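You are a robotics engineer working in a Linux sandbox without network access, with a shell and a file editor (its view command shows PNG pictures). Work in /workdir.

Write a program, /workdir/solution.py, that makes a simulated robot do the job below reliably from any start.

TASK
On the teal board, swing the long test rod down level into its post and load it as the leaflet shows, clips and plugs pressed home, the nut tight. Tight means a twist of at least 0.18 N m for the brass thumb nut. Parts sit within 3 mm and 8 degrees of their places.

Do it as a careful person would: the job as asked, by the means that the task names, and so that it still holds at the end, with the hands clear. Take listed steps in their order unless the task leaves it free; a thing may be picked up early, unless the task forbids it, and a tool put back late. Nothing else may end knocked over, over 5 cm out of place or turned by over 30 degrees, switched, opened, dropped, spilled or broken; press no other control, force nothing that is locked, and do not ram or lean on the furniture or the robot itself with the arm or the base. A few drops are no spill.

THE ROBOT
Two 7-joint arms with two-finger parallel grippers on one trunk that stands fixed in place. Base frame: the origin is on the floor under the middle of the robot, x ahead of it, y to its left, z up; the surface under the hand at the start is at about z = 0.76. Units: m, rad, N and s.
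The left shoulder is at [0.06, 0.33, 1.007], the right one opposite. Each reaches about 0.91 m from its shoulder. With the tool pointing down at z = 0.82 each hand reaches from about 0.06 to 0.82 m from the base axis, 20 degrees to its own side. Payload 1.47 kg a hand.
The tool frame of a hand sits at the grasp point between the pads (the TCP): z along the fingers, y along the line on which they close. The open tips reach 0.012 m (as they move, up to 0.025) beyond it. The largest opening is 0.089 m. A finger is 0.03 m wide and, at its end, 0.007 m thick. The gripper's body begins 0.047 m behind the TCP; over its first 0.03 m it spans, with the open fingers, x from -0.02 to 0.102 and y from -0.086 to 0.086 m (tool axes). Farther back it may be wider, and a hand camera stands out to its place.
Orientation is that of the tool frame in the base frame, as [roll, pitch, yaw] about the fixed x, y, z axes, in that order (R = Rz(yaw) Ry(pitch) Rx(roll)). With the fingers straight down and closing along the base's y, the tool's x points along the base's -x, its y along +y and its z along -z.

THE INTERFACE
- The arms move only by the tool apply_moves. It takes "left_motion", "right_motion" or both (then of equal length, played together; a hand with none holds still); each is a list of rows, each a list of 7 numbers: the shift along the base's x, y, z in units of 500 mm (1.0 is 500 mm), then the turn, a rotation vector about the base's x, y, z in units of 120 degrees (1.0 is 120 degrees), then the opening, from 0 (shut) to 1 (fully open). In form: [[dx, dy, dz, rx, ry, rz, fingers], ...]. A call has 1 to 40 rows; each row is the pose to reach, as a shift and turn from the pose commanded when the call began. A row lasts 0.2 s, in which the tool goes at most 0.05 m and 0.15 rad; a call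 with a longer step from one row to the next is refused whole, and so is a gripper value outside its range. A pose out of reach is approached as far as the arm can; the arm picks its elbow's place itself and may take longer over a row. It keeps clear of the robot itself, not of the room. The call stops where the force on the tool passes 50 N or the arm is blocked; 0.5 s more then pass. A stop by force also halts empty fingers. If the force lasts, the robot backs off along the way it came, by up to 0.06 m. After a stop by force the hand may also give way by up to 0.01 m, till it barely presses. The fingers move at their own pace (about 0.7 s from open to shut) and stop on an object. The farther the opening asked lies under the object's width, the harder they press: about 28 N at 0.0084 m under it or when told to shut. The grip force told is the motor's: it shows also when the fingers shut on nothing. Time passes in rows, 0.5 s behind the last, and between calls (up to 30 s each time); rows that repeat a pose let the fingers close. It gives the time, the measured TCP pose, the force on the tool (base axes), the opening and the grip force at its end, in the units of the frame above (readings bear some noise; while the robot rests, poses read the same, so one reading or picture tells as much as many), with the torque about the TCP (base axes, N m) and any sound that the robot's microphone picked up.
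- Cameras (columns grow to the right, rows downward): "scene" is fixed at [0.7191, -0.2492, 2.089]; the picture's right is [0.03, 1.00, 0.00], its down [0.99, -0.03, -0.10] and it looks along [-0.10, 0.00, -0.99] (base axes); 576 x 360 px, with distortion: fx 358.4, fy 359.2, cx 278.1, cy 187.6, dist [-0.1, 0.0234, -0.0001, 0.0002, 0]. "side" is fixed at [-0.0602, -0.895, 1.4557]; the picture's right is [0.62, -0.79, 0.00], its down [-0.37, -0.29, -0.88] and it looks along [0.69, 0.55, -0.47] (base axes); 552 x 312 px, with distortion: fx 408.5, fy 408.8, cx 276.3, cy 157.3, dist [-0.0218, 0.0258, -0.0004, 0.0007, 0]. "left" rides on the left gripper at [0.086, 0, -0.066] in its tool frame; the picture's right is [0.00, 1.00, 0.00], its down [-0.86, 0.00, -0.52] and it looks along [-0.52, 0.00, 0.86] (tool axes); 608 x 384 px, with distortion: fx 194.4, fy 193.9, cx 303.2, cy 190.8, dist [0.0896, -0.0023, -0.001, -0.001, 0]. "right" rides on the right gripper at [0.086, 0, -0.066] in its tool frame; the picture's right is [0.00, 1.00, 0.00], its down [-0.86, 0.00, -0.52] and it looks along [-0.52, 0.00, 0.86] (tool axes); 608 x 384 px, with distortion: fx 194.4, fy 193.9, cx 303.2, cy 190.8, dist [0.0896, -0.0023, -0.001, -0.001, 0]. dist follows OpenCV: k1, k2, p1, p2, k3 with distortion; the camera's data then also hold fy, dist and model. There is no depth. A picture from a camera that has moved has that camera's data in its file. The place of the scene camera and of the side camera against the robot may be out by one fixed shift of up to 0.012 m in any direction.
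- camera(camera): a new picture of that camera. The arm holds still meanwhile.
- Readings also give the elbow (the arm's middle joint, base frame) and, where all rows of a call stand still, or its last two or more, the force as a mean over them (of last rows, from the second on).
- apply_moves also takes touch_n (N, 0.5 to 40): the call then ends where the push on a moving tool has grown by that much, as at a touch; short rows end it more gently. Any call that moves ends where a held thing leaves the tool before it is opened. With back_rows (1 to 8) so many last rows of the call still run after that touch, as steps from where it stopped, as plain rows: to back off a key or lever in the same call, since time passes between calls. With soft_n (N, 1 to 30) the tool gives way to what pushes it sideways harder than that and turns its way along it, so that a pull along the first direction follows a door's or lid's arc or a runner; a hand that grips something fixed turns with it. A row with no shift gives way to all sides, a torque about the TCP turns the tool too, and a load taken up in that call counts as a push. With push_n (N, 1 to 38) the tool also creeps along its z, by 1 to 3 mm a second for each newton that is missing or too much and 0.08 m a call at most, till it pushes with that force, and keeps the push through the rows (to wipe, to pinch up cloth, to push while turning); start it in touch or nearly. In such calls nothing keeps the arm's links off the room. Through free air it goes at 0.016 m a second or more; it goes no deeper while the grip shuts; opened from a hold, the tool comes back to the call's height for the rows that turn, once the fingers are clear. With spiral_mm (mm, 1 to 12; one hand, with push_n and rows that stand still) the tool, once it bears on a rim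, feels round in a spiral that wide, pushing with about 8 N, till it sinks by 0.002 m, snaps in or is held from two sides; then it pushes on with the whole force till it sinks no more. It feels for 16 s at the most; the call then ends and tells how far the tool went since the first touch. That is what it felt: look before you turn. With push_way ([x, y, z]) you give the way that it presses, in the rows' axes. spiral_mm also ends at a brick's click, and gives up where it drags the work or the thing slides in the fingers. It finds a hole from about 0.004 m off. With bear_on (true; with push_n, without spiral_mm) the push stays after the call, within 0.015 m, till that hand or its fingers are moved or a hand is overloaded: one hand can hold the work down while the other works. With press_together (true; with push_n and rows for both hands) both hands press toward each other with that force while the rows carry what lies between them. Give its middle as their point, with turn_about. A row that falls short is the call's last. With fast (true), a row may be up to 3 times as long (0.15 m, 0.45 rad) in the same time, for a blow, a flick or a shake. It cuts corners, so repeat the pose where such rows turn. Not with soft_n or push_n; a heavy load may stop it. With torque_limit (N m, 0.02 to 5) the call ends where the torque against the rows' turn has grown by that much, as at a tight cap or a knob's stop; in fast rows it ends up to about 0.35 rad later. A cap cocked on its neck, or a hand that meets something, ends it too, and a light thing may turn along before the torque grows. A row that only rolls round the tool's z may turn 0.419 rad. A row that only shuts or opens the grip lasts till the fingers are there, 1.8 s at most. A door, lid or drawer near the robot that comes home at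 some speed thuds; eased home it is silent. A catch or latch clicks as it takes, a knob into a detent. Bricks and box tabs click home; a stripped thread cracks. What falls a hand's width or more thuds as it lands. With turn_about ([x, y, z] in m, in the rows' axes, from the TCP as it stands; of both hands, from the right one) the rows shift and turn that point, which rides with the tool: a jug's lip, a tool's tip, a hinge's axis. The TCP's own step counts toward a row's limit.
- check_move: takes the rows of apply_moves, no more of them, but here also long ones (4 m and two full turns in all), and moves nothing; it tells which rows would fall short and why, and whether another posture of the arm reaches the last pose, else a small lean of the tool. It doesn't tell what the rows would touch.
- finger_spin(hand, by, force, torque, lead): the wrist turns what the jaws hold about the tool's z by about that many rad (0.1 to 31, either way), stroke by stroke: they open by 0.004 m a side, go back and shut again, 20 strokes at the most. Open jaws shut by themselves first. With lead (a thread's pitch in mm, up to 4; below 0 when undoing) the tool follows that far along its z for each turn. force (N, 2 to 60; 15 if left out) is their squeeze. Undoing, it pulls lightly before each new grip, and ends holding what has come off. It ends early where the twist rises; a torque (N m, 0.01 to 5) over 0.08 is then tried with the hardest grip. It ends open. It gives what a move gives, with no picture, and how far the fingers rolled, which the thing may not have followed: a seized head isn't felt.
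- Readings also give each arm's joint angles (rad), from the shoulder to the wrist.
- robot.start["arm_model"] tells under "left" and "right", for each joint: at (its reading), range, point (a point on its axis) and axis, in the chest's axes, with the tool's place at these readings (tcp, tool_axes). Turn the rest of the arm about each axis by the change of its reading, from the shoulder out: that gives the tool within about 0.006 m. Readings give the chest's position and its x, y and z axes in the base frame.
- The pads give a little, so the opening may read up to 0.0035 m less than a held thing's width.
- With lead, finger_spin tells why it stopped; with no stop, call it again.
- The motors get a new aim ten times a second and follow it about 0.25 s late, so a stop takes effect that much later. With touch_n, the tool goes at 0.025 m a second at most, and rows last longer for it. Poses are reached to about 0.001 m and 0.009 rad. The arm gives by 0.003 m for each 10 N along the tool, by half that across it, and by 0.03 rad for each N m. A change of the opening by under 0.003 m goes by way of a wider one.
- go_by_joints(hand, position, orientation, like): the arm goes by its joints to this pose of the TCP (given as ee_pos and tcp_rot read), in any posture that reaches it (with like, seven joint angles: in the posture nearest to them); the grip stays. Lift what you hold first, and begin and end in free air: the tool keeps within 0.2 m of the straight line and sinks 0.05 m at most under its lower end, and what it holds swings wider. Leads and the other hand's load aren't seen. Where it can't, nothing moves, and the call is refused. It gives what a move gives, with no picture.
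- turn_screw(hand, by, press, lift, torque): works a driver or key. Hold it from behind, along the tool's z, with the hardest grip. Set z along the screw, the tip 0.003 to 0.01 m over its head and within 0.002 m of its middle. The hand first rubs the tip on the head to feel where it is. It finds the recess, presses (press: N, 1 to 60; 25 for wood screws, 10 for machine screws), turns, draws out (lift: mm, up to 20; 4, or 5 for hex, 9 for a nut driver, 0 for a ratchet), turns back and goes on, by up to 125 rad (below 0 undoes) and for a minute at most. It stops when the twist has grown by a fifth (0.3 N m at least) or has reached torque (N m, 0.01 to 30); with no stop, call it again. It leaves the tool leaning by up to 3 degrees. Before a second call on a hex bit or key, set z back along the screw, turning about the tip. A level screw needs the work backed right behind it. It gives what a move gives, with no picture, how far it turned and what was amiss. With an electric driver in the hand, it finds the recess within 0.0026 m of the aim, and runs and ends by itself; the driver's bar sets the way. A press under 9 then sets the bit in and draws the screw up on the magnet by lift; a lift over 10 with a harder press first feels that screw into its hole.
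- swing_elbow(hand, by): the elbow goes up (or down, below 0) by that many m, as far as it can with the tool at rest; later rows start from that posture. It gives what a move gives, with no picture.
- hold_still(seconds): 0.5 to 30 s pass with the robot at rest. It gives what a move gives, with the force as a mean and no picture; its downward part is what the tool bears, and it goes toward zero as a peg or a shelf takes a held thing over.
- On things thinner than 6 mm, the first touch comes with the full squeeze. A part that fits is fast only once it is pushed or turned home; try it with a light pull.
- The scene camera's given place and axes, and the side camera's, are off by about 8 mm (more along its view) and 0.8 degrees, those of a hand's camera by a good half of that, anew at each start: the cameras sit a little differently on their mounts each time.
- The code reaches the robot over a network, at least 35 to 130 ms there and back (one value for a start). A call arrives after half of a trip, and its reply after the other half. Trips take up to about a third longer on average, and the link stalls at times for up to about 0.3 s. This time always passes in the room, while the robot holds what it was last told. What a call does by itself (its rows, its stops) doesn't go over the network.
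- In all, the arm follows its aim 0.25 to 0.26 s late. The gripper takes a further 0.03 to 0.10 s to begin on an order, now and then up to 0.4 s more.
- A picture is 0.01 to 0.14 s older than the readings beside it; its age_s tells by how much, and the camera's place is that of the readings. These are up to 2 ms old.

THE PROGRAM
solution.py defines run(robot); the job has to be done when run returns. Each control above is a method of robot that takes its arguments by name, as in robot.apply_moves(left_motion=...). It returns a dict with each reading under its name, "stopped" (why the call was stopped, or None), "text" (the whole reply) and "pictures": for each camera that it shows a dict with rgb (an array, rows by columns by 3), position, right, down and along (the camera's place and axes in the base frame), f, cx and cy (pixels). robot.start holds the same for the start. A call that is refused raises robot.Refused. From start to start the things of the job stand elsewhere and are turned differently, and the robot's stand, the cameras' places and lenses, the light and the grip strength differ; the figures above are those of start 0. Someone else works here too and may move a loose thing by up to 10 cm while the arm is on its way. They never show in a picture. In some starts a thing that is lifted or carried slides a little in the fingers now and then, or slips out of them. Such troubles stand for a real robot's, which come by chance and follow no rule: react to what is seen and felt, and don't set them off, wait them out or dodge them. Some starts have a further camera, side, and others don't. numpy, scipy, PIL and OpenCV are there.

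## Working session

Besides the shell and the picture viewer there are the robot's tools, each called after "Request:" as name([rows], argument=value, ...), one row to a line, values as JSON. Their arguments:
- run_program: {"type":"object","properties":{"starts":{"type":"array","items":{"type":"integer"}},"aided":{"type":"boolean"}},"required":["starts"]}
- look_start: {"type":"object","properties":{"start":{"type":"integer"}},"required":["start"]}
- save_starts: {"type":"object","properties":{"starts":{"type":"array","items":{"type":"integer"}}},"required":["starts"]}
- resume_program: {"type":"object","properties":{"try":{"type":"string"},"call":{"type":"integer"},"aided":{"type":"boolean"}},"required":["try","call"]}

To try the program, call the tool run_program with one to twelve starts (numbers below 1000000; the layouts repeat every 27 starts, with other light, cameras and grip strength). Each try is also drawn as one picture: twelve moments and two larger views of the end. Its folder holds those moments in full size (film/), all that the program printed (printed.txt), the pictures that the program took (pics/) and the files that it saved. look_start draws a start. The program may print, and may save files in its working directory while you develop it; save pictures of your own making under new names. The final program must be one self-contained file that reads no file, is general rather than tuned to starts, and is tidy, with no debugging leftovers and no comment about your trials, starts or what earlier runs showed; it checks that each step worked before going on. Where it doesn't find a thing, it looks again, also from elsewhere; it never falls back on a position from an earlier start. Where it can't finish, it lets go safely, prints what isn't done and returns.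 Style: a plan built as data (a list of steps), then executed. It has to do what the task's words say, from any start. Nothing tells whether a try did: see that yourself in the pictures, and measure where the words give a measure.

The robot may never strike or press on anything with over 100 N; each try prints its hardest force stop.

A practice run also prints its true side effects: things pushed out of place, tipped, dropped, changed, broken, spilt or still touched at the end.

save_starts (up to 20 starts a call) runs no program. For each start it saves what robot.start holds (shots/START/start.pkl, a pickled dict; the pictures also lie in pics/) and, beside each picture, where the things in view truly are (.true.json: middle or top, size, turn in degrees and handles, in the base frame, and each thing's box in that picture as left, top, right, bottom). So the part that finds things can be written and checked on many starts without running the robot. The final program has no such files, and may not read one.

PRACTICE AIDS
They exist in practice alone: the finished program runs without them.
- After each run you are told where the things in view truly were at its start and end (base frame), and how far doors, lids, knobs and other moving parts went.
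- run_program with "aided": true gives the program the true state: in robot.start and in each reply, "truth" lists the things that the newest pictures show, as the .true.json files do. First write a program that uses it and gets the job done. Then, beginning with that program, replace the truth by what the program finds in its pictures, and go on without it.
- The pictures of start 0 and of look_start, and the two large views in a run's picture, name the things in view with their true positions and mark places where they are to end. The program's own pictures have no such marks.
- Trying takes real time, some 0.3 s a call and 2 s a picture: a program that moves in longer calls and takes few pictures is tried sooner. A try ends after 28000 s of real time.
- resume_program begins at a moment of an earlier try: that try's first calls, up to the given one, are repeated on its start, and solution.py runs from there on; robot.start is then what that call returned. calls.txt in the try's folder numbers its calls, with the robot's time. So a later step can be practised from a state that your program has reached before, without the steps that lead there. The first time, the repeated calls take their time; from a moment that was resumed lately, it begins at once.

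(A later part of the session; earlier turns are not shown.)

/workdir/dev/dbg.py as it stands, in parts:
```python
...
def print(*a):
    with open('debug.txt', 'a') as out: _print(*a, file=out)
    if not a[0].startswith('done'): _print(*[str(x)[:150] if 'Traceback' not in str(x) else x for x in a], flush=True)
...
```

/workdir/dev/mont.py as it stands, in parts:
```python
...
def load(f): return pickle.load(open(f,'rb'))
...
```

```bash
cd /workdir; ls runs/031_start246 runs/031_start246/pics | tail -30; cat dev/s4_models.py dev/s5_parts.py
```

```text
447_left.json
447_left.png
450_right.json
450_right.png
454_left.json
454_left.png
457_right.json
457_right.png
460_left.json
460_left.png
463_right.json
463_right.png
466_left.json
466_left.png
470_right.json
470_right.png
473_left.json
473_left.png
476_right.json
476_right.png
479_left.json
479_left.png
482_right.json
482_right.png
486_left.json
486_left.png
489_right.json
489_right.png
492_left.json
492_left.png

# ---------------------------------------------------------------- the kit
# Sizes are in mm. The board's frame has its origin on the floor under the board's middle, and x away from the robot.

def about(size, middle=0.0):
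    return middle - size / 2, middle + size / 2


def block(size, at, heights):
    return box(about(size[0], at[0]), about(size[1], at[1]), heights)


SIGNS = list(itertools.product((-1, 1), repeat=2))
SLAB = block((280, 660), (0, 0), (760, 772))
PLATE = block((150, 390), (35, 0), (772, 778))
POST_SOCKET = block((24.5, 30.2), (20, 75), (778, 792))
PLUG_SOCKET = block((20.3, 34.3), (-20, -165), (778, 792))
POST_HOLDER = block((18, 24), (30, -260), (772, 788))
HOLDERS = [block((12.8, 28.1), (-60, -270), (772, 785.7)), block((4.4, 20), (-90, -180), (772, 786.2)),
           block((4.5, 28), (50, 260), (772, 790)), POST_HOLDER]
CORNERS = [box((35 + a * x0, 35 + a * 83.7), (b * y0, b * y1), (772, 777))
           for a, b in SIGNS for x0, y0, y1 in ((76, 177.5, 196.3), (57.7, 196.3, 203.6))]
PEGS = [tube(6.6, (772, 775.7), at=(x, y, 0)) for x, y in ((-90, -100), (-90, 100), (-90, 180), (-45, 270))]
BOARD = Shape([SLAB, PLATE, POST_SOCKET, PLUG_SOCKET] + HOLDERS + CORNERS, PEGS, spacing=4,
              loops=[("face", block((4.4, 19.2), (-20, -165), (778, 792)))])

PIVOT = pose([0.020, -0.135, 0.857])
MOTOR_AXIS = pose([0, -0.128, 0.905]) @ turn(X, 38)
MOTOR = [box((27, 66), (-172, -93), (778, 912)), box((8, 30), (-145, -125), (847, 867)),
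         box((-12, 75), (-192, -160), (778, 785)),
         box((42, 108), (-45, 105), (-32, 32), MOTOR_AXIS), box((58, 92), (-80, -45), (-14, 14), MOTOR_AXIS),
         *(box((14, 80), (-45, 45), (-19, 19), PIVOT @ turn(X, angle)) for angle in (0, 45, 90, 135))]
ROD_BOXES = [box((-2, 2), (-12, 304), (-8, 8))] + [box((-6.5, 6.5), about(3, s), (2.5, 5.5)) for s in (126, 152, 262, 296)]
ROD_WIDTH, ROD_RAISED, OVER_POST = 0.004, 54.8, 7
LEAFLET = pose([0.186, 0.298, 0.760])
SHEET = turn(Y, 28) @ pose(R=axes_from(-X, Z))
EASEL = box((-212, 212), (0, 302), (-110, 2), SHEET)
EASEL_AT_MOST = box((-275, 275), (-30, 302), (-110, 40), SHEET)
PRINT = Shape(loops=[("face", box((106, 197.5), (33.5, 69), (0, 1), SHEET))], spacing=3)
RISER_LEG = Shape(tubes=[tube(22, (760, 836), at=(182, -99, 0)), tube(38, (760, 766), at=(182, -99, 0))], spacing=3)
ROOM = [box((-175, 700), (-1200, 560), (660, 760)), box((200, 900), (520, 1200), (660, 1000)),
        box((155, 600), (-620, -70), (836, 858)), *RISER_LEG.tubes,
        box((205, 600), (-620, -70), (760, 836)), box((163, 600), (-620, -420), (760, 900)),
        box((175, 212), (-270, -190), (858, 888)), box((186, 200), (-420, -60), (858, 868)),
        box((225, 600), (-620, -70), (858, 920)), box((192, 310), (-75, -12), (845, 890)),
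        box((270, 400), (-160, 10), (858, 972))]


UPRIGHT, ON_SIDE, ON_END = [np.eye(4)], [turn(X, 90)], [turn(Y, 90)]


class Part:
    """A loose part. Its frame has the origin under its middle, x along its length and z up as it is fitted.

    holds: where fingers may grip it, as (turn of the closing line from y, width, half length, heights), in mm.
    seat: its place in the board's frame. entry: how far (mm) it goes in from the first touch.
    rests: the ways in which it can be put down. push: the force (N) that presses it home.
    proud: how far (mm) above its seat the hand may leave it, to be pressed home from above.
    """

    def __init__(self, name, colour, shape, holds=(), seat=None, entry=0, rests=UPRIGHT, push=0, proud=0):
        self.name, self.colour, self.shape, self.holds = name, colour, shape, holds
        self.seat, self.entry, self.rests, self.push, self.proud = seat, entry * MM, rests, push, proud * MM
        self.is_round = len(shape.boxes) == 0
        self.turns = np.array([turn(Z, a) for a in range(0, 360, 15 if self.is_round else 180)])
        rounded = [C @ turn(Z, a) @ np.diag([0.97, 0.42, 1, 1]) for C in shape.tubes for a in (0, 45, 90, 135)]
        self.solids = np.reshape(list(shape.boxes) + rounded, (-1, 4, 4))
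        self.middle = (shape.hull.max(0) + shape.hull.min(0)) / 2
        self.bulk = self.solids[np.argmax(np.abs(np.linalg.det(self.solids))), :3, 3]

    def overturned(self, T):
        """The pose in which its bulk is where it is in T, but the other way up."""
        return T @ pose(self.bulk) @ turn(X, 180) @ pose(-self.bulk)

    def differ(self, A, B):
        """Distance (m) and angle (degrees) between two of its poses, its symmetry allowed for."""
        cosine = A[:3, 2] @ B[:3, 2] if self.is_round else min(A[:3, 2] @ B[:3, 2], abs(A[:3, 0] @ B[:3, 0]))
        return np.linalg.norm(apply(A, self.middle) - apply(B, self.middle)), np.degrees(np.arccos(min(1.0, cosine)))


def seat(x, y, z):
    return pose(np.array([x, y, z]) * MM) @ turn(Z, 90)


def bore(diameter, height):
    """The two rims of a hole along z."""
    return [("ring", tube(diameter, (0, height)) @ turn(X, flip)) for flip in (0, 180)]


def disc(name, colour, diameter, height, z, entry):
    shape = Shape(tubes=[tube(diameter, (0, height))], loops=bore(9, height))
    holds = [(a, diameter, 1, (0, height)) for a in range(0, 180, 15)]
    return Part(name, colour, shape, holds, seat(20, 145, z), entry, UPRIGHT + ON_SIDE)


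POST = Part("rest post", BLUE,
            Shape([block((14, 8), (0, 0), (0, 14)), block((21.7, 17.6), (0, 0), (14, 69))]
                  + [box(about(21.7), (s * 3, s * 8.8), (69, 81.5)) for s in (1, -1)], rounding=0.5),
            [(0, 17.6, 10, (55, 75)), (90, 21.7, 8, (55, 75))], seat(20, 75, 779), 14, ON_SIDE + ON_END, push=12)
LEVEL = Part("bubble level", ORANGE_AND_LIME,
             Shape([box(about(44), about(15.7), (12, 18))]
                   + [box(about(20), (s * 3.8, s * 7.85), (0, 12)) for s in (1, -1)]
                   + [box((s * 16, s * 22), about(15.7), (18, 29)) for s in (1, -1)],
                   [tube(10.2, about(32), 0, (0, 0, 23.3))], rounding=0.7),
             [(0, 15.7, 10, (5, 18)), (90, 44, 7, (13, 28))], seat(20, 5, 853.3), 12, UPRIGHT + ON_SIDE, push=12)
SADDLE = Part("weight saddle", None,
              Shape([box(about(28), about(22), (17, 25))] + [box(about(28), (s * 2.35, s * 11), (0, 17)) for s in (1, -1)],
                    [tube(7.7, (25, 69.5))], rounding=0.4),
              [(0, 22, 13, (4, 25)), (90, 28, 10, (14, 25))], seat(20, 145, 849), 17, UPRIGHT + ON_SIDE + ON_END, push=12)
LARGE = disc("large weight", slate, 52, 12, 874, 44.5)
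MEDIUM = disc("medium weight", RED, 40, 10.5, 886, 32.5)
SMALL = disc("small weight", GREEN, 29.6, 10, 896.5, 22)
WEIGHTS = [LARGE, MEDIUM, SMALL]
NUT = Part("thumb nut", BRASS, Shape(tubes=[tube(25.6, (3.5, 14)), tube(16, (0, 3.5))], loops=bore(8.5, 14)),
           [(a, 25.5, 1, (3.5, 14)) for a in range(0, 180, 15)], seat(20, 145, 906.5), 12, UPRIGHT + ON_SIDE, proud=6.9)
PLUG = Part("power plug", RED,
            Shape([box(about(27.5), about(12.5), (12.3, 36))]
                  + [box((s * 3, s * 9), about(2.8), (0, 12.3)) for s in (1, -1)], rounding=1.2),
            [(0, 12.5, 12, (14, 35)), (90, 27.5, 5, (14, 35))], seat(-20, -165, 780), 12, ON_SIDE, push=25, proud=4.5)
POST_IN_HOLDER = seat(30, -260, 773)
ROD_END = Part("test rod", None, Shape([box((-2, 2), (222, 303), (-8, 8))] + ROD_BOXES[-2:]))
```

View /workdir/runs/031_start246/film.png

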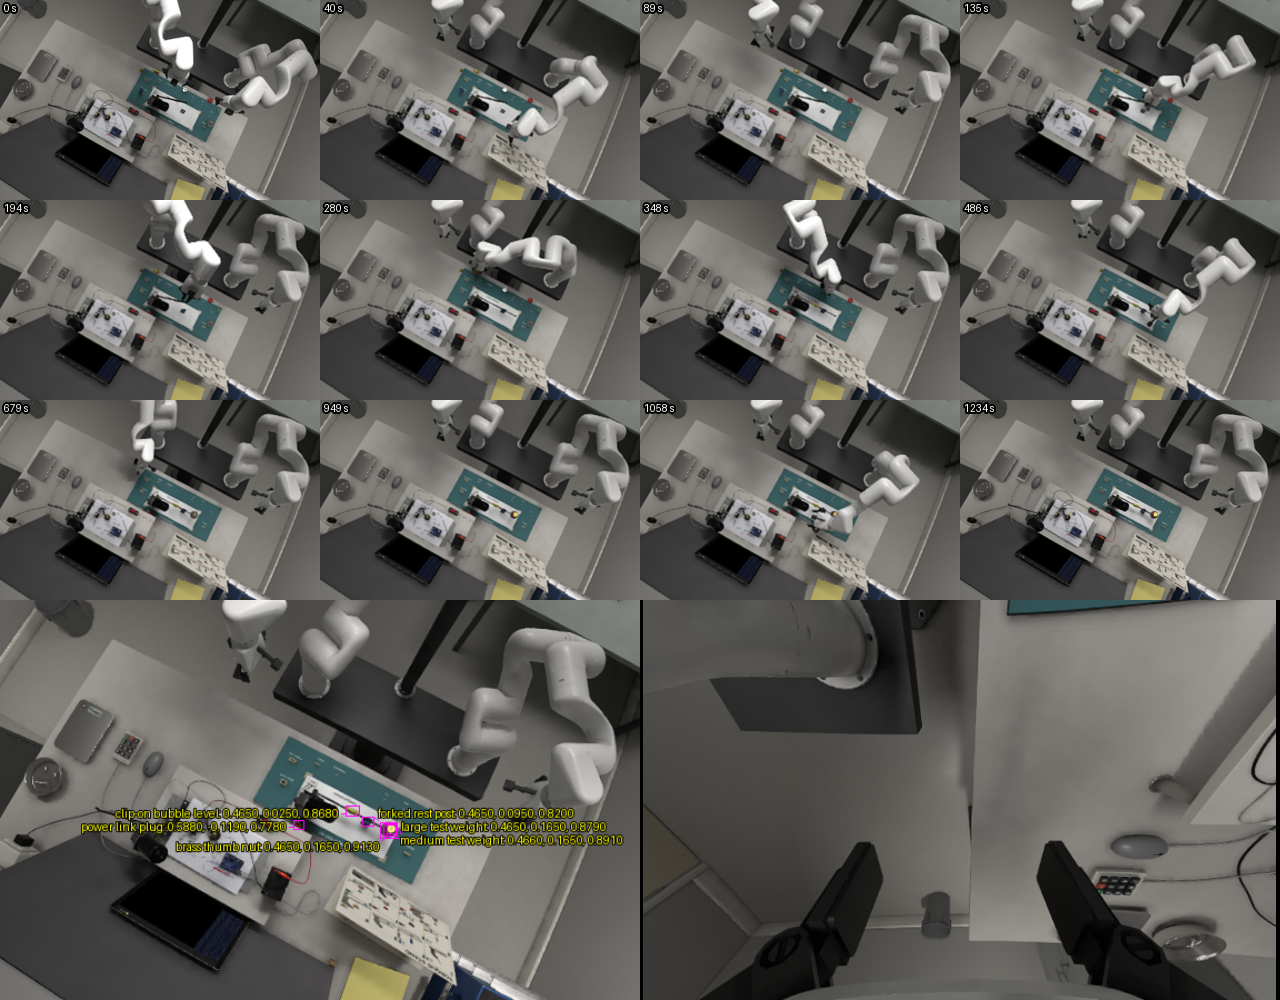

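```bash
cd /workdir; cat dev/s8_grasp.py
```

```text
# ---------------------------------------------------------------- choosing grasps

FINGER_PLAY = 5 * MM
STAGING = [(-88, 0), (-88, 40), (-88, -40), (-88, 140), (-88, -140), (0, 270), (-15, -270), (95, 270)]
ROOM_WANTED = np.repeat([1.2, 2, 3, 4, 5], [2, 2, 4, 2, 7]) * MM


class Grasp:
    """The tool's pose in a part's frame, the width between the pads, and how poor a hold it is.

    Grasps of one kind differ only by the part's symmetry. In a rough one the part may turn as the fingers shut.
    """

    def __init__(self, tool, width, cost, kind, rough=False):
        self.tool, self.width, self.cost, self.kind, self.rough = tool, width, cost, kind, rough


@functools.lru_cache(None)
def grasps(part):
    found = []
    for heading, width, half, heights in part.holds:
        width, reach = width * MM, tip_reach(width * MM)
        patch = np.array([(u, 0, z - np.mean(heights)) for u in np.linspace(-half, half, 7)
                          for z in np.linspace(*heights, 15)]) * MM
        leans = np.arange(-180, 180, 15 if part.is_round else 7.5)
        for lean, across, depth in itertools.product(leans, (0, -5, 5, -9, 9, -12, 12, -15, 15), (0, 2, 3.5, 5, 7, 10, 14)):
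            tool = attitude(0, lean) @ pose([across * MM, 0, depth * MM - reach])
            x, _, z = apply(inverse(tool), patch).T
            cover = np.mean((np.abs(x) < 14.5 * MM) & (z < reach - 0.5 * MM) & (z > reach - 36 * MM))
            if cover < 0.3:
                continue
            cost = 3 * (1 - cover) + abs(across) / 10 + abs(depth - 7) / 30
            for flip in (0, 180):
                placed = pose([0, 0, np.mean(heights) * MM]) @ turn(Z, heading + flip) @ tool
                found.append(Grasp(placed, width, cost, (0 if part.is_round else heading + flip, lean, across, depth)))
    palm = hand_boxes(0)[10:]
    free = {g.kind: None for g in found}
    for g in found:
        if free[g.kind] is None:
            free[g.kind] = gaps(g.tool @ palm, part.solids, 0.01).min() > 3 * MM
    return [g for g in found if free[g.kind]]


def rough_grasps(part, T, boxes):
    """Pinches across a part as it lies, from all sides, bred so that they hold much of it and leave the hand room."""
    cube = np.array(list(itertools.product(np.linspace(-1, 1, 7), repeat=3)))
    sizes, bulk = np.abs(np.linalg.det(part.solids)), apply(T, part.bulk)
    points = np.concatenate([apply(T @ B, cube) for B in part.solids]) - bulk
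    shares = np.repeat(sizes / sizes.sum() / len(cube), len(cube))

    def pinch(yaw, lean, roll, across, tip):
        R = attitude(yaw, lean) @ turn(X, roll)
        x, y, z = (points @ R[:3, :3] - [across, 0, tip]).T
        swept, held = (np.abs(x) < 0.017) & (z < MM), (np.abs(x) < 0.014) & (z < -0.0015)
        if shares[held].sum() < 0.1 or np.ptp(y[held]) < np.ptp(y[swept]) - 0.003 or z.min() < -0.06 or abs(lean) > 75:
            return None
        width = np.ptp(y[swept])
        tool = inverse(T) @ shifted(R, bulk) @ pose([across, y[swept].min() + width / 2, tip - tip_reach(width)])
        cost = -1.5 * np.log(shares[held].sum()) + 40 * width + abs(roll) / 15
        return Grasp(tool, np.ceil(width / 0.002) * 0.002, cost, (yaw, lean, roll, across, tip), True)

    rng, found, best = np.random.default_rng(0), [], {}
    trials = rng.uniform([0, -75, -25, -0.02, -0.012], [360, 75, 25, 0.02, 0.014], (5000, 5))
    for spread in np.geomspace(2, 0.4, 16):
        brood = [grasp for grasp in itertools.starmap(pinch, trials) if grasp]
        for width in {grasp.width for grasp in brood}:
            group = [grasp for grasp in brood if grasp.width == width]
            tools = T @ np.array([grasp.tool for grasp in group])
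            for grasp, crowd in zip(group, crowding(tools, width, boxes, -tools[:, :3, 2], hit=5)):
                side = (grasp.kind[0] % 360 // 30, grasp.kind[1] // 40)
                best[side] = min(best.get(side, (np.inf,)), (grasp.cost + crowd, grasp.kind))
                found += [grasp] if crowd < 5 else []
        parents = np.repeat([kind for _, kind in sorted(best.values())[:24]], 50, axis=0)
        trials = parents + spread * rng.normal(0, [5, 5, 5, 0.002, 0.002], parents.shape)
    return found


def rod_grips(angle):
    """Tool poses in the rod's frame that keep clear of its cross pins, each with the angle down to which it can be held."""
    def grip(along, yaw, lean):
        back = tip_reach(ROD_WIDTH) + 0.008 * abs(np.sin(np.radians(lean)))
        return pose([0, along * MM, -0.006]) @ attitude(yaw, lean) @ pose([0, 0, -back])
    leans = range(-54, 55, 18) if angle > 2 * OVER_POST else ()
    square = [(grip(241, yaw, 0), 0) for yaw in (-90, 90)]
    return square + [(grip(207, yaw, lean), OVER_POST) for yaw in (-90, 90) for lean in leans]


def lean_cost(rise):
    """The cost of a tool's lean, from the upward part of its z axis."""
    return (np.degrees(np.arccos(np.clip(-rise, -1, 1))) / 45) ** 2


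def crowding(tools, width, boxes, ways, play=FINGER_PLAY, hit=np.inf):
    """For each tool pose, the cost of what stands near the hand as it comes in along the ways; over `hit` if it hits."""
    tools = np.reshape(tools, (-1, 4, 4))
    shut, wide = hand_boxes(width), hand_boxes(width + 2 * play)
    spare = np.full((len(tools), len(shut)), 0.02)
    for hand, back in [(shut, 0.0), (wide, 0.0), (wide, 0.02), (wide, 0.05)]:
        live = spare.min(1) > 0
        moved = tools[live].copy()
        moved[:, :3, 3] += back * (np.broadcast_to(ways, (len(tools), 3)))[live]
        spare[live] = np.minimum(spare[live], room(moved[:, None] @ hand, boxes, 0.013) - ROOM_WANTED)
        spare[~live] -= 0.003
    cost = np.clip(1 - spare[:, 2:].min(1) / 0.008, 0, 1) + 0.3 * np.clip(1 - spare[:, :2].min(1) / 0.002, 0, 1)
    return np.where(spare.min(1) > 0, cost, hit - spare.min(1) / MM)


def strain(arm, tool, way, boxes):
    """The cost of the arm's posture at a tool pose and a little way back from it; inf if it has none."""
    cost = 0.0
    for T in (tool, shifted(tool, 0.06 * way)):
        q = arm.chain.posture(T)
        if q is None or gaps(arm.chain.link_boxes(q), boxes).min() < 0.01:
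            return np.inf
        cost = max(cost, 3 * max(0.0, 0.35 - arm.chain.slack(q)) + max(0.0, q[3] - 2.5) * 2)
    return cost + sum(2.5 for T in arm.failures if (np.array(apart(T, tool)) < [0.065, 20]).all())


class Carry:
    """A way to move a part: which arm, which grasp, and the pose in which it is set down."""

    def __init__(self, cost, arm, grasp, goal):
        self.cost, self.arm, self.grasp, self.goal = cost, arm, grasp, goal


def plan_carry(arms, part, start, goals, boxes, limit, options=None):
    """The cheapest carry of a part from its pose to any one of the goal poses, or None if all cost more than the limit."""
    options = grasps(part) if options is None else options
    if not options:
        return None
    tools = np.array([g.tool for g in options])
    goals = np.array(goals)
    rise_first = tools[:, :3, 2] @ start[2, :3]
    rise_last = (np.unique(goals[:, 2, :3].round(3), axis=0) @ tools[:, :3, 2].T).min(0)
    base = np.array([g.cost for g in options]) + 0.5 * lean_cost(rise_first) + lean_cost(rise_last)
    order = np.argsort(base, kind="stable")
    order = order[np.maximum(rise_first, rise_last)[order] < -0.2]
    best, endings = Carry(limit, None, None, None), {}

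    def ending(arm, grasp):
        key = (arm.side, grasp.kind)
        if key not in endings:
            if grasp.kind not in endings:
                ends = goals @ grasp.tool
                ends = ends[ends[:, 2, 2] < max(-0.2, ends[:, 2, 2].min() + 1e-3)]
                endings[grasp.kind] = ends, crowding(ends, grasp.width, boxes, Z) + lean_cost(ends[:, 2, 2])
            ends, costs = endings[grasp.kind]
            natural = ends[:, :2, 0] @ unit(ends[0, :2, 3] - arm.chain.points[0, :2])
            costs = costs + 0.2 * (1 - natural)
            endings[key] = (np.inf, None)
            for i in np.argsort(costs):
                if costs[i] < endings[key][0]:
                    endings[key] = min(endings[key], (costs[i] + strain(arm, ends[i], Z, boxes), ends[i]), key=lambda e: e[0])
        return endings[key]

    for first in range(0, len(order), 60):
        batch = order[first:first + 60]
        if base[batch[0]] >= best.cost:
            break
        for width in {options[i].width for i in batch}:
            group = [i for i in batch if options[i].width == width]
            picks = start @ tools[group]
            for i, pick, crowd in zip(group, picks, crowding(picks, width, boxes, -picks[:, :3, 2])):
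                for arm in arms if base[i] + crowd < best.cost else ():
                    cost, end = ending(arm, options[i])
                    cost += options[i].cost + 0.5 * lean_cost(pick[2, 2]) + crowd
                    cost += 0.5 * np.linalg.norm(pick[:2, 3] - arm.chain.points[0, :2])
                    if cost < best.cost:
                        cost += strain(arm, pick, -pick[:3, 2], boxes)
                    if cost < best.cost:
                        best = Carry(cost, arm, options[i], end @ inverse(options[i].tool))
    return best if best.arm else None


def free_spots(board, boxes):
    """The two places on the board that have most room for putting a part down."""
    places = [apply(board, [x * MM, y * MM, BOARD_TOP]) for x, y in STAGING]
    free = [gaps([pose(p + 0.04 * Z, np.eye(3) * [1e-3, 1e-3, 0.032])], boxes, 0.07).min() for p in places]
    return [places[i] for i in np.argsort(np.negative(free), kind="stable")[:2]]


def put_down(part, board, spot, rests):
    """Poses in which a part lies on a spot in one of the rests, at every 30 degrees of yaw."""
    poses = [pose(spot) @ turn(Z, yaw) @ T @ pose(-part.middle) for T in rests
             for yaw in range(0, 30 if part.is_round and abs(T[2, 2]) > 0.99 else 180 if T[2, 2] > 0.99 else 360, 30)]
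    return resting(part, board, np.array(poses))


def alike(part, poses):
    """All the poses that differ from these only by the part's symmetry."""
    return (np.reshape(poses, (-1, 1, 4, 4)) @ part.turns).reshape(-1, 4, 4)


def plan_move(arms, part, start, board, boxes):
    """The first carry on a part's way to its seat (None if no hand can get a hold), and whether it ends there."""
    seats = alike(part, shifted(board @ part.seat, part.proud * Z))
    direct = plan_carry(arms, part, start, seats, boxes, 9.0)
    if direct and direct.cost < 4.5:
        return direct, True
    best, total = direct, direct.cost + 1 if direct else 16.0
    rests = part.rests + (UPRIGHT if start[2, 2] > 0.999 and part.rests[0] is not UPRIGHT[0] else [])
    spots = free_spots(board, boxes)
    for spot, rest in itertools.product(spots, rests):
        stops = put_down(part, board, spot, [rest])
        if plan_carry(arms, part, start, alike(part, stops), boxes, total - 1.5) is None:
            continue
        for stop in stops:
            onward = plan_carry(arms, part, stop, seats, boxes, min(9.0, total - 1.2))
            first = onward and plan_carry(arms, part, start, alike(part, stop), boxes, total - onward.cost)
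            if first:
                best, total = first, first.cost + onward.cost
        if best is not direct:
            break
    spot = max(spots, key=lambda p: np.linalg.norm(p - start[:3, 3]))
    as_found = put_down(part, board, spot, [pose(R=start[:3, :3])])
    best = best or plan_carry(arms, part, start, alike(part, put_down(part, board, spot, rests)), boxes, 12.0)
    best = best or plan_carry(arms, part, start, alike(part, as_found), boxes, 12.0)
    best = best or plan_carry(arms, part, start, alike(part, as_found), boxes, 12.0, rough_grasps(part, start, boxes))
    return best, best is not None and best is direct


def costs_to(source, costs):
    """For each cell of a grid, the cost of the cheapest chain of neighbouring cells to the source cell."""
    total = np.full(costs.shape, np.inf)
    total[source] = 0
    for _ in range(2 * sum(costs.shape)):
        total = np.minimum(total, costs + ndimage.minimum_filter(total, footprint=ndimage.generate_binary_structure(3, 1)))
    return total


def downhill(total, cell):
    """The cells from one of them to the source of costs_to."""
    chain = [cell]
    while total[chain[-1]] > 0:
        near = np.clip(chain[-1] + np.int32([X, Y, Z, -X, -Y, -Z]), 0, np.subtract(total.shape, 1))
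        chain.append(min(map(tuple, near), key=total.__getitem__))
    return chain


def fall_risk(board, points):
    """How bad it would be if a part fell from each point: worse from high up, by the table's edge and in cramped places."""
    x, y, _ = np.moveaxis(apply(inverse(board), points), -1, 0)
    cramped = ramp(x, -0.03, 0.03) * ramp(np.abs(y + 0.04), 0.23, 0.18) + ramp(x, 0.11, 0.16)
    return (np.abs(points[..., 2] - ground(board, points)) + 0.02) * (1 + 4 * ramp(x, -0.09, -0.16) + 2 * cramped)


def free_shifts(arm, T, q, shifts, mine, boxes):
    """By which of the shifts a tool pose stays within the arm's reach, with room for the forearm and for the hand's boxes."""
    nodes, which = np.unique(np.round(shifts / 0.045) * 0.045, axis=0, return_inverse=True)
    found = [arm.chain.track([shifted(T, node)], q) for node in nodes]
    solids = np.array([np.r_[T @ mine, shifted(arm.chain.link_boxes((there or [q])[0])[:2], -node)]
                       for there, node in zip(found, nodes)])
    solids, reached = solids[which.ravel()], np.array([bool(there) for there in found])[which.ravel()]
    solids[..., :3, 3] += shifts[:, None]
    return reached & (room(solids, boxes, MARGIN).min(1) > 0.9 * MARGIN)


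def low_ways(arm, board, swept, postures, boxes):
    """Paths with the ends and the turn of a swept one, on which the held part stays low over open ground; the best first.

    The hand keeps its first attitude up to a place with room to turn, and its last one from there on.
    """
    first, last, load = swept[0], swept[-1], apply(arm.hold.T, arm.hold.part.middle)
    yaw = sum(offset(A, B)[5] for A, B in zip(swept, swept[1:]))
    tilt = rotvec(rotation(-yaw * Z) @ last[:3, :3] @ first[:3, :3].T)
    turning = np.array([pose(R=rotation(share * yaw * Z) @ rotation(share * tilt) @ first[:3, :3]) @ pose(-load)
                        for share in np.linspace(0, 1, int((abs(yaw) + np.linalg.norm(tilt)) / 0.12) + 2)])
    mine = np.concatenate([hand_boxes(arm.opening), arm.hold.T @ arm.hold.part.solids])
    ends = np.array([apply(T, load) for T in (first, last)])
    span = np.abs(ends[1] - ends[0])
    size = np.where(span > 0.01, span / np.maximum(np.round(span / LOADED_STEP), 1), LOADED_STEP)
    low, high = np.minimum(ends.min(0) - 0.07, [board[0, 3] - 0.12, 1, 0]), ends.max(0) + [0.03, 0.07, 0.1]
    low[2] = TABLE + 0.02
    axes = [a + d * np.arange(np.ceil((lo - a) / d), (hi - a) / d) for a, d, lo, hi in zip(ends[0], size, low, high)]
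    grid = np.stack(np.meshgrid(*axes, indexing="ij"), -1)
    risk, fields = fall_risk(board, grid), []
    for T, q, end in zip((first, last), postures, ends):
        free = free_shifts(arm, T, q, grid.reshape(-1, 3) - end, mine, boxes).reshape(risk.shape)
        fields.append(costs_to(tuple(np.argmin(np.abs(axis - c)) for axis, c in zip(axes, end)), np.where(free, risk, np.inf)))
    total = fields[0] + fields[1] + len(turning) * risk
    for _ in range(1500):
        cell = np.unravel_index(np.argmin(total), total.shape)
        if total[cell] == np.inf:
            return
        total[cell], turned = np.inf, shifted(turning, grid[cell])
        if all(room(turned[::stride, None] @ mine, boxes, MARGIN).min() > 0.9 * MARGIN for stride in (5, 1)):
            there, onward = ([shifted(T, grid[c]) for c in downhill(field, cell)[1:-1]]
                             for field, T in zip(fields, turning[[0, -1]]))
            yield [first, *there[::-1], *turned, *onward, last]
            total[np.linalg.norm(grid - grid[cell], axis=-1) < 0.06] = np.inf


def low_route(arm, board, start, end, boxes):
    """A low path between two (tool pose, posture) pairs; by way of an upright hand where the wrist can't turn directly."""
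    def leg(a, b):
        ways = low_ways(arm, board, arm.sweep(*a, *b)[0], (a[1], b[1]), boxes)
        return next((path for path in itertools.islice(ways, 12) if arm.passable(path, a[1], boxes)), None)

    path = leg(start, end)
    if path:
        return path
    between = np.clip(apply(inverse(board), (start[0][:3, 3] + end[0][:3, 3]) / 2)[1], -0.2, 0.2)
    stops = [board @ pose([-0.07, between, BOARD_TOP + 0.1]) @ attitude(yaw) for yaw in range(0, 360, 30)]
    stops = [(T, q) for T, q in zip(stops, map(arm.chain.posture, stops))
             if q is not None and arm.clearance(T, q, boxes) > MARGIN]
    for stop in sorted(stops, key=lambda stop: sum((stop[1][6] + stop[1][4] - q[6] - q[4]) ** 2 for _, q in (start, end)))[:3]:
        first = leg(start, stop)
        last = first and leg(stop, end)
        if last:
            return first + last[1:]
    return None


def choose(arms, options, width, boxes, play=FINGER_PLAY):
    """Of options (cost, tool poses to pass through), the one that suits an arm best: (arm, tool poses)."""
    best = (np.inf, None, None)
    for cost, tools in sorted(options, key=lambda option: option[0]):
        if cost >= best[0]:
            break
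        tools = np.array(tools)
        cost += crowding(tools, width, boxes, -tools[:, :3, 2], play).max()
        for arm in arms if cost < best[0] else ():
            total = cost + max(strain(arm, T, -T[:3, 2], boxes) for T in tools)
            total += 0.5 * np.linalg.norm(tools[0, :2, 3] - arm.chain.points[0, :2]) + 0.3 * arm.parked
            if total < best[0] and (np.abs(np.diff([arm.chain.posture(T) for T in tools], axis=0)) < 0.8).all():
                best = (total, arm, tools)
    if best[1] is None:
        raise Trouble("no arm can get there")
    return best[1:]
```

```bash
cd /workdir; python3 - <<'E'
import json,glob,numpy as np,cv2
P=np.array([0.588,-0.119,0.778])
rows=[]
for f in sorted(glob.glob('runs/031_start246/pics/*.json')):
    j=json.load(open(f))
    if 'position' not in j: print(f,list(j)); break
    d=P-np.array(j['position']); z=d@np.array(j['along'])
    if z<=0: continue
    u=j['cx']+j['f']*(d@np.array(j['right']))/z; v=j['cy']+j['f']*(d@np.array(j['down']))/z
    if 20<u<590 and 20<v<365: rows.append((round(np.linalg.norm(d),3),f,round(u),round(v),(np.array(j['position'])-[.445,.02,0]).round(3)))
for r in sorted(rows,key=lambda r:r[0])[:14]: print(r)
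E
ls dev; cat dev/gw.py; cat dev/rake_*.txt | head -120
```

```text
(np.float64(0.2), 'runs/031_start246/pics/431_right.json', 299, 82, array([ 0.1  , -0.224,  0.954]))
(np.float64(0.206), 'runs/031_start246/pics/463_right.json', 303, 76, array([ 0.093, -0.227,  0.958]))
(np.float64(0.206), 'runs/031_start246/pics/489_right.json', 302, 76, array([ 0.094, -0.227,  0.958]))
(np.float64(0.207), 'runs/031_start246/pics/457_right.json', 303, 80, array([ 0.094, -0.223,  0.96 ]))
(np.float64(0.207), 'runs/031_start246/pics/476_right.json', 304, 76, array([ 0.092, -0.227,  0.958]))
(np.float64(0.207), 'runs/031_start246/pics/482_right.json', 302, 75, array([ 0.094, -0.228,  0.959]))
(np.float64(0.208), 'runs/031_start246/pics/437_right.json', 306, 77, array([ 0.092, -0.225,  0.96 ]))
(np.float64(0.208), 'runs/031_start246/pics/450_right.json', 300, 74, array([ 0.095, -0.23 ,  0.958]))
(np.float64(0.209), 'runs/031_start246/pics/444_right.json', 304, 77, array([ 0.093, -0.227,  0.961]))
(np.float64(0.209), 'runs/031_start246/pics/470_right.json', 302, 76, array([ 0.093, -0.228,  0.96 ]))
(np.float64(0.214), 'runs/031_start246/pics/057_left.json', 148, 79, array([ 0.08 , -0.259,  0.943]))
(np.float64(0.231), 'runs/031_start246/pics/061_left.json', 165, 91, array([ 0.081, -0.261,  0.965]))
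(np.float64(0.257), 'runs/031_start246/pics/045_left.json', 184, 77, array([ 0.059, -0.258,  0.99 ]))
(np.float64(0.266), 'runs/031_start246/pics/036_right.json', 187, 221, array([ 0.043, -0.346,  0.91 ]))
build.sh
c1.py
c2.py
c3.py
cal5.py
closea.pk
closeb.pk
d1.py
d2.py
d3.py
d4.py
data.py
dbg.py
dims.py
ex1.py
ex2.py
ex3.py
ex4.py
ex6.py
ex_nut.py
f1.py
f2.py
f3.py
f4.py
f5.py
fake.py
g1.py
g10.py
g10.sh
g11.py
g12.py
g13.py
g14.py
g15.py
g16.py
g17.py
g18.py
g19.py
g2.py
g20.py
g21.py
g22.py
g23.py
g24.py
g25.py
g3.py
g4.py
g5.py
g6.py
g7.py
g8.py
g9.py
gw.py
h1.py
h2.py
h3.py
h4.py
h5.py
h6.py
l1.py
l2.py
lg.py
lib0.py
lib1.py
m1.py
m2.py
m3.py
m4.py
m5.py
m6.py
m7.py
m9.py
mont.py
old_s8_024.txt
old_s8_drag.txt
old_s8_grid.txt
old_s9_024.txt
old_s9_drag.txt
plan3.txt
plan4.txt
plan5.txt
r1.py
r2.py
r3.py
r4.py
rake_s4_models.txt
rake_s7_eyes.txt
rake_s8_grasp.txt
rake_s9_work.txt
s1_geo.py
s2_arm.py
s3_vis.py
s4_models.py
s5_parts.py
s6_find.py
s7_eyes.py
s8_grasp.py
s9_work.py
sol_017.py
sol_018.py
sol_021.py
sol_023.py
sol_026.py
sol_031.py
st1.py
st2.py
st3.py
sub.py
t1.py
t2.py
tools.py
tr.sh
truths.py
v1.py
v2.py
w1.py
w2.py
w3.py
exec(open('/workdir/dev/g1.py').read().split("if __name__")[0])
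import resource
def scene(n, part):
    b = world(n); b.rod_angle = 0 if part is not POST else ROD_RAISED
    for p in PARTS:
        if p is part: break
        b.places[p] = b.board @ p.seat
    return b
def lying(b, part, x, y, yaw, rest): return resting(part, b.board, (pose(apply(b.board, [x * MM, y * MM, .77])) @ turn(Z, yaw) @ rest @ pose(-part.middle))[None])[0]
def mem(): return resource.getrusage(0).ru_maxrss // 1000
def put(arm, T, w):
    q = arm.chain.posture(T); arm.reply = {'stopped': None, f'{arm.side}_ee_pos': T[:3, 3], f'{arm.side}_tcp_rot': Rotation.from_matrix(T[:3, :3]).as_euler('xyz'), f'{arm.side}_opening': w, f'{arm.side}_joint angles': q}; return q is not None
def px(b, P): L = apply(inverse(b.board), P) * 1000; return np.int32(np.stack([400 - L[..., 1] * .9, 230 - L[..., 0] * .9], -1))
def plan_view(b):
    im = np.full((410, 800, 3), 255, np.uint8)
    for B in sorted(b.boxes(), key=lambda B: B[2, 3] + np.abs(B[2, :3]).sum()):
        top = B[2, 3] + np.abs(B[2, :3]).sum(); g = int(np.clip(235 - (top - .76) * 700, 90, 240))
        cv2.fillConvexPoly(im, cv2.convexHull(px(b, apply(B, list(itertools.product((-1, 1), repeat=3))))), (g, g, g))
    return im

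# ---------------------------------------------------------------- the kit (mm; board frame: origin under the board's middle, on the floor)

def about(size, middle=0.0):
    return middle - size / 2, middle + size / 2


def block(size, at, heights):
    return box(about(size[0], at[0]), about(size[1], at[1]), heights)


SIGNS = list(itertools.product((-1, 1), repeat=2))
SLAB = block((280, 660), (0, 0), (760, 772))
PLATE = block((150, 390), (35, 0), (772, 778))
POST_SOCKET = block((24.5, 30.2), (20, 75), (778, 792))
PLUG_SOCKET = block((20.3, 34.3), (-20, -165), (778, 792))
POST_HOLDER = block((18, 24), (30, -260), (772, 788))
HOLDERS = [block((12.8, 28.1), (-60, -270), (772, 785.7)), block((4.4, 20), (-90, -180), (772, 786.2)),
           block((4.5, 28), (50, 260), (772, 790)), POST_HOLDER]
CORNERS = [box((35 + a * x0, 35 + a * 83.7), (b * y0, b * y1), (772, 777))
           for a, b in SIGNS for x0, y0, y1 in ((76, 177.5, 196.3), (57.7, 196.3, 203.6))]
PEGS = [tube(6.6, (772, 775.7), at=(x, y, 0)) for x, y in ((-90, -100), (-90, 100), (-90, 180), (-45, 270))]
BOARD = Shape([SLAB, PLATE, POST_SOCKET, PLUG_SOCKET] + HOLDERS + CORNERS, PEGS, spacing=4,
              loops=[("face", block((4.4, 19.2), (-20, -165), (778, 792)))])

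PIVOT = pose([0.020, -0.135, 0.857])
MOTOR_AXIS = pose([0, -0.128, 0.905]) @ turn(X, 38)
MOTOR = [box((27, 66), (-172, -93), (778, 912)), box((8, 30), (-145, -125), (847, 867)), box((-12, 75), (-192, -160), (778, 785)),
         box((42, 108), (-45, 105), (-32, 32), MOTOR_AXIS), box((58, 92), (-80, -45), (-14, 14), MOTOR_AXIS),
         *(box((14, 80), (-45, 45), (-19, 19), PIVOT @ turn(X, angle)) for angle in (0, 45, 90, 135))]
GAP = box((110, 180), (-200, -60), (760, 800))
ROD_BOXES = [box((-2, 2), (-12, 304), (-8, 8))] + [box((-6.5, 6.5), about(3, s), (2.5, 5.5)) for s in (126, 152, 262, 296)]
ROD_WIDTH, ROD_RAISED, OVER_POST = 0.004, 54.8, 7
LEAFLET = pose([0.186, 0.298, 0.760])
SHEET = turn(Y, 28) @ pose(R=axes_from(-X, Z))
EASEL = box((-212, 212), (0, 302), (-110, 2), SHEET)
EASEL_AT_MOST = box((-275, 275), (-30, 302), (-110, 40), SHEET)
PRINT = Shape(loops=[("face", box((106, 197.5), (33.5, 69), (0, 1), SHEET))], spacing=3)
RISER_LEG = Shape(tubes=[tube(22, (760, 836), at=(182, -99, 0)), tube(38, (760, 766), at=(182, -99, 0))], spacing=3)
ROOM = [box((-175, 700), (-1200, 560), (660, 760)), box((200, 900), (520, 1200), (660, 1000)),
        box((155, 600), (-620, -70), (836, 858)), *RISER_LEG.tubes,
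        box((205, 600), (-620, -70), (760, 836)), box((163, 600), (-620, -420), (760, 900)),
        box((175, 212), (-270, -190), (858, 888)), box((186, 200), (-420, -60), (858, 868)),
        box((225, 600), (-620, -70), (858, 920)), box((192, 310), (-75, -12), (845, 890)),
        box((270, 400), (-160, 10), (858, 972))]


# ---------------------------------------------------------------- finding the board

BOARD_FACE = Shape([block((280, 660), (0, 0), (771.7, 772))], spacing=5)


def planar(T, x):
    return nudged(T, np.array([x[0], x[1], 0, 0, 0, x[2]]))


def spot_board(pictures):
    """The board's rough pose: the rectangle that holds most of the teal that the pictures show. None if there is too little."""
    cell, best = 0.005, (0.0, None)
    u, v = np.meshgrid(np.arange(-80, 81) * cell, np.arange(-150, 151) * cell, indexing="ij")
    for yaw in range(-20, 21, 2):
        frame = pose([0.55, 0, 0]) @ turn(Z, yaw)
        ground = apply(frame, np.stack([u, v, np.full(u.shape, BOARD_TOP)], -1))
        teal = np.zeros(u.shape, np.float32)
        for picture in pictures:
            at = picture.project(ground)
            teal = np.maximum(teal, sample(TEAL(picture), at) * picture.inside(at))
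        inside, around = (cv2.boxFilter(teal, -1, (133 + rim, 57 + rim), normalize=False, borderType=cv2.BORDER_CONSTANT)
                          for rim in (0, 8))
        score = (2 * inside - around) / (133 * 57)
        i = np.unravel_index(np.argmax(score), score.shape)
        best = max(best, (score[i], frame @ pose([u[i], v[i], 0])), key=lambda item: item[0])
    if best[0] < 0.3:
        return None
    x = align([(p, BOARD_FACE) for p in pictures], lambda x, i: inverse(pictures[i].camera) @ planar(best[1], x),
              [0.02, 0.02, 0.05], (8, 5, 3), TEAL)
    return planar(best[1], x)


def spot_leaflet(pictures, board):
    """The leaflet's pose in the board's frame, from the grey plate printed in its corner. None if that isn't seen."""
    shifts = np.arange(-48, 49, 3) * MM
    poses = np.array([planar(LEAFLET, x) for x in itertools.product(shifts, shifts, np.radians(np.arange(-12, 13, 2)))])
    inwards = PRINT.points.mean(0) - PRINT.points[::2]
    inwards = unit(inwards - PRINT.tangents[::2] * (inwards * PRINT.tangents[::2]).sum(1, keepdims=True)) * 3.5 * MM
    contrast, count = np.zeros(len(poses)), np.full(len(poses), 20.0)
    for picture in pictures:
        local = np.float32(inverse(picture.camera) @ board @ poses)
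        dark, light = (np.float32(PRINT.points[::2] + s * inwards) @ local[:, :3, :3].swapaxes(1, 2) + local[:, None, :3, 3] for s in (1, -1))
        at, beside, shade = picture.pixels(dark), picture.pixels(light), np.log(colours(picture)[2] + 0.05)
        seen = (dark[..., 2] > 0.05) & (sample(depths(picture), at) > 0.1)
        contrast += (np.clip(sample(shade, beside) - sample(shade, at), -0.5, 0.5) * seen).sum(1)
        count += seen.sum(1)
    best = poses[np.argmax(contrast / count)]
    if (contrast / count).max() < 0.2:
        return None
    views = [(p, PRINT) for p in pictures if apply(inverse(p.camera) @ board @ best, PRINT.points)[:, 2].min() > 0.05]
    return planar(best, align(views, lambda x, i: inverse(views[i][0].camera) @ board @ planar(best, x), [0.005, 0.005, 0.05], (3, 2, 1.5)))


# ---------------------------------------------------------------- looking at the bench

OVERVIEWS = [("right", (-90, -90), (-0.15, 0.2), -90), ("right", (-30, -290), (0.1, -0.1), -180),
             ("right", (100, -260), (0.0, -0.45), -270), ("left", (-90, 130), (-0.15, -0.2), 90),
             ("left", (-20, 300), (0.1, 0.1), 180), ("left", (130, 130), (-0.1, 0.4), 270)]
OTHER_VIEWS = [("right", (0, -380), (-0.3, 0.0), -90), ("right", (135, -170), (0.0, -0.9), -270),
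               ("right", (-40, -60), (-0.5, 0.0), -60), ("left", (40, 400), (-0.3, 0.0), 90),
               ("left", (150, -40), (0.0, 0.9), 270), ("left", (20, 100), (-0.5, 0.0), 60),
               ("left", (100, 290), (-0.2, -0.2), 130)]


def around(point):
    return point + np.random.default_rng(0).normal(0, 0.005, (100, 3))


class Bench:
    """The arms, their cameras, and what is known of the things on the table."""

    def __init__(self, robot):
        self.robot = robot
```

```bash
cd /workdir; python3 - <<'E'
import cv2,numpy as np
a=[cv2.imread('runs/031_start246/pics/%s.png'%n) for n in ('431_right','036_right')]
a=[cv2.resize(np.uint8(255*(x/255.)**.7),None,fx=2,fy=2,interpolation=cv2.INTER_CUBIC) for x in a]
cv2.imwrite('view/a.png',np.vstack([a[0][:600],a[1][100:700]]))
E
cat dev/g8.py; cat dev/g1.py | head -40; grep -n "def rake" -A60 dev/rake_s9_work.txt | head -90
```

```text
exec(open("/workdir/dev/g5.py").read().rsplit("\nif __name__", 1)[0])
part = PLUG; b = scene(57, part); T = b.places[part]; boxes = b.boxes(part); B = b.board; rng = np.random.default_rng(int(sys.argv[1]))
P = apply(T, part.shape.hull)
def tool(x):
    z = np.array([np.sin(np.radians(x[0])) * np.cos(np.radians(x[1])), np.cos(np.radians(x[0])) * np.cos(np.radians(x[1])), -np.sin(np.radians(x[1]))])
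    R = pose(R=axes_from(z, X + .01 * Y)) @ turn(Z, x[2]); w = np.clip(x[5], 0, 89) * MM
    q = apply(T, [np.clip(x[3], -12, 12) * MM, .00625, np.clip(x[4], 13, 35) * MM]) if x[4] > 10 else apply(T, [np.sign(x[3]) * .006, .0014, np.clip(x[4], 2, 10) * MM])
    corners = np.array([[sx * .0145, s * (w / 2 + sy * .0063), tip_reach(w)] for sx in (-1, 1) for sy in (0, 1) for s in (1, -1)]) @ R[:3, :3].T
    return pose(q - corners[np.argmin(corners[:, 2])]) @ R, w
def score(x):
    M, w = tool(x); g = gaps(M @ hand_boxes(w), boxes, .012).min(1); return min(g[:2].min() + .002, g[2:].min()) + .05 * np.minimum(g, .006).mean()
N = 6000; lo, hi = ((-20, 60), (130, 230))[int(sys.argv[1])]
X0 = np.c_[rng.uniform(lo, hi, N), rng.uniform(5, 89, N), rng.uniform(0, 360, N), rng.uniform(-12, 12, N), rng.uniform(2, 34, N), rng.choice([0, 0, 40, 89], N)]
S = np.array([score(x) for x in X0]); res = []
for i in np.argsort(-S)[:24]:
    x, s = X0[i], S[i]
    for k in range(700):
        y = x + rng.normal(size=6) * [4, 4, 8, 4, 4, 8] * rng.choice([1, .4, .15]); t = score(y)
        if t > s: x, s = y, t
    res.append((s, x))
for s, x in sorted(res, key=lambda r: -r[0])[:10]:
    M, w = tool(x); g = gaps(M @ hand_boxes(w), boxes, .012); lim = [(int(i), int(j)) for i, j in zip(*np.nonzero(g < s + .001))]
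    print('%.1f' % (s * 1000), x.round(), 'x', M[:3, 0], [a.side for a in b.arms if strain(a, M, -M[:3, 2], boxes) < 9], lim)
exec(open('/workdir/dev/data.py').read())
import time
out = {**pickle.load(open('/workdir/dev/closea.pk', 'rb')), **pickle.load(open('/workdir/dev/closeb.pk', 'rb'))}
def world(n):
    d = dataset(n); start = pickle.load(open(f'/workdir/shots/{n % 27}/start.pkl', 'rb'))
    b = Bench(types.SimpleNamespace(start=start)); b.board = B = d['board']; b.easel = inverse(B) @ d['leaflet'] @ EASEL
    b.places = {p: out[n, p.name][0] for p in PARTS if (n, p.name) in out}; b.places[POST] = B @ POST_IN_HOLDER
    if n == 73: b.places[SADDLE] = resting(SADDLE, B, (pose(apply(B, [.192, .069, .77])) @ turn(Z, 60) @ turn(X, 90) @ pose(-SADDLE.middle))[None])[0]
    if n in (57, 61): b.places[NUT] = NUT.overturned(b.places[NUT])
    return b
if __name__ == '__main__':
  for n in [int(a) for a in sys.argv[1:]] or ALL:
    b = world(n); B = b.board; line = f'{n % 27:2d}'; t0 = time.time()
    for part in PARTS:
        b.rod_angle = 54.8 if part is POST else 0
        if part in b.places:
            T = b.places[part]; tilt = np.degrees(np.arccos(min(1, T[2, 2]))); txt = ''
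            for k in range(4):
                try: c, last = plan_move(b.arms, part, T, B, b.boxes(part))
                except Trouble: txt += ' NONE!!'; break
                txt += f' {c.arm.side[0]}{c.cost:.1f}({c.grasp.kind[0]},{c.grasp.kind[1]})'; T = c.goal
                if last: break
            else: txt += ' LOOP!!'
            if k or 'NONE' in txt or c.cost > 3.5: line += f' | {part.name.split()[-1 if "weight" not in part.name[3:] else 0][:3]} t{tilt:.0f}' + txt
        b.places[part] = B @ part.seat
    print(line, f'{time.time() - t0:.0f}s', flush=True)
215:    def rake(self, part):
216-        """Take the post as a rake, push a part onto the board and along the gap behind the motor with it, and put it back."""
217-        frame = pose(apply(self.places[part], part.bulk), self.board[:3, :3])
218-        carry, stroke = plan_rake(self.arms, self.find(POST), frame, self.boxes(POST, part))
219-        arm, self.places[POST] = carry.arm, carry.goal
220-        self.pick(POST, arm, carry.grasp)
221-        self.hover(arm, stroke[0], 0.0)
222-        tools = list(stroke @ inverse(arm.hold.T))
223-        if not arm.follow(finer([arm.tool] + tools[1:], 0.005), rest=2, touch_n=5):
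224-            self.places[part] = shifted(self.places[part], (stroke[-1][:3, 3] - frame[:3, 3]) * [1.2, 1.2, 0])
225-        passed = [tool for tool in tools if tool[1, 3] > arm.tool[1, 3]]
226-        arm.follow(finer([arm.tool] + passed[::-1], 0.01), rest=2, touch_n=8)
227-        self.insert(arm, min(alike(POST, self.board @ POST_IN_HOLDER), key=lambda T: apart(T, carry.goal)[1]))
228-
229-    def clear_gap(self):
230-        """Rake out what lies so deep in the gap behind the motor that no hand can get at it."""
231-        inside = [part for part, T in self.places.items() if gaps(T @ part.solids, [self.board @ GAP]).min() < 0]
232-        for part in inside:
233-            with contextlib.suppress(Trouble):
234-                for _ in range(3):
235-                    if plan_move(self.arms, part, self.find(part), self.board, self.boxes(POST, part))[0]:
236-                        break
237-                    self.rake(part)
238-            self.clear_hands()
239-
240-    def see_rod(self):
241-        tip = apply(self.rod(self.rod_angle), [0, 0.27, 0])
242-        for distance in (0.13, 0.25):
243-            angle = self.measure_rod(self.look(ROD_END, tip, distance, lambda yaws, ways: 6 * (1 + ways[:, 0])))
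244-            if angle is not None:
245-                self.rod_angle = angle
246-                return angle
247-        raise Trouble("the rod's end is not in view")
248-
249-    def lead_rod(self, start):
250-        """Take the rod beyond the post, lead it down its arc and press it in; or, if no arm can, lead it most of the way."""
251-        def tools(grip, first, last, count):
252-            return [self.rod(angle) @ grip for angle in np.linspace(first, last, count)]
253-        options = [(2 * lean_cost(grip[2, 2]) + 3 * bool(end), tools(grip, start, end, 6)) for grip, end in rod_grips(start)]
254-        arm, chosen = choose(self.arms, options, ROD_WIDTH, self.boxes(ROD_END))
255-        grip = inverse(self.rod(start)) @ chosen[0]
256-        self.approach(arm, chosen[0], ROD_WIDTH)
257-        stopped = arm.follow(tools(grip, start, min(start, OVER_POST), 24), rest=2, soft_n=15)
258-        if not stopped and np.allclose(chosen[-1], self.rod(0) @ grip):
259-            arm.follow(tools(grip, min(start, OVER_POST), -0.8, 10), rest=2, touch_n=8)
260-            if apart(arm.tool, chosen[-1])[0] < 0.012:
261-                arm.push(10, 1.6)
262-        self.rod_angle = min(np.arange(0, 60, 0.5), key=lambda angle: apart(self.rod(angle) @ grip, arm.tool)[0])
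263-        self.back_off(arm, ROD_WIDTH + 2 * FINGER_PLAY, -arm.tool[:3, 2])
264-
265-    def swing_rod(self):
266-        angle = self.see_rod()
267-        for _ in range(3):
268-            self.lead_rod(angle)
269-            angle = self.see_rod()
270-            if abs(angle) <= 0.5:
271-                self.rod_angle = 0.0
272-                return
273-        raise Trouble("the rod is not level in its post")
274-
275-    def resists(self, arm, torque):
```

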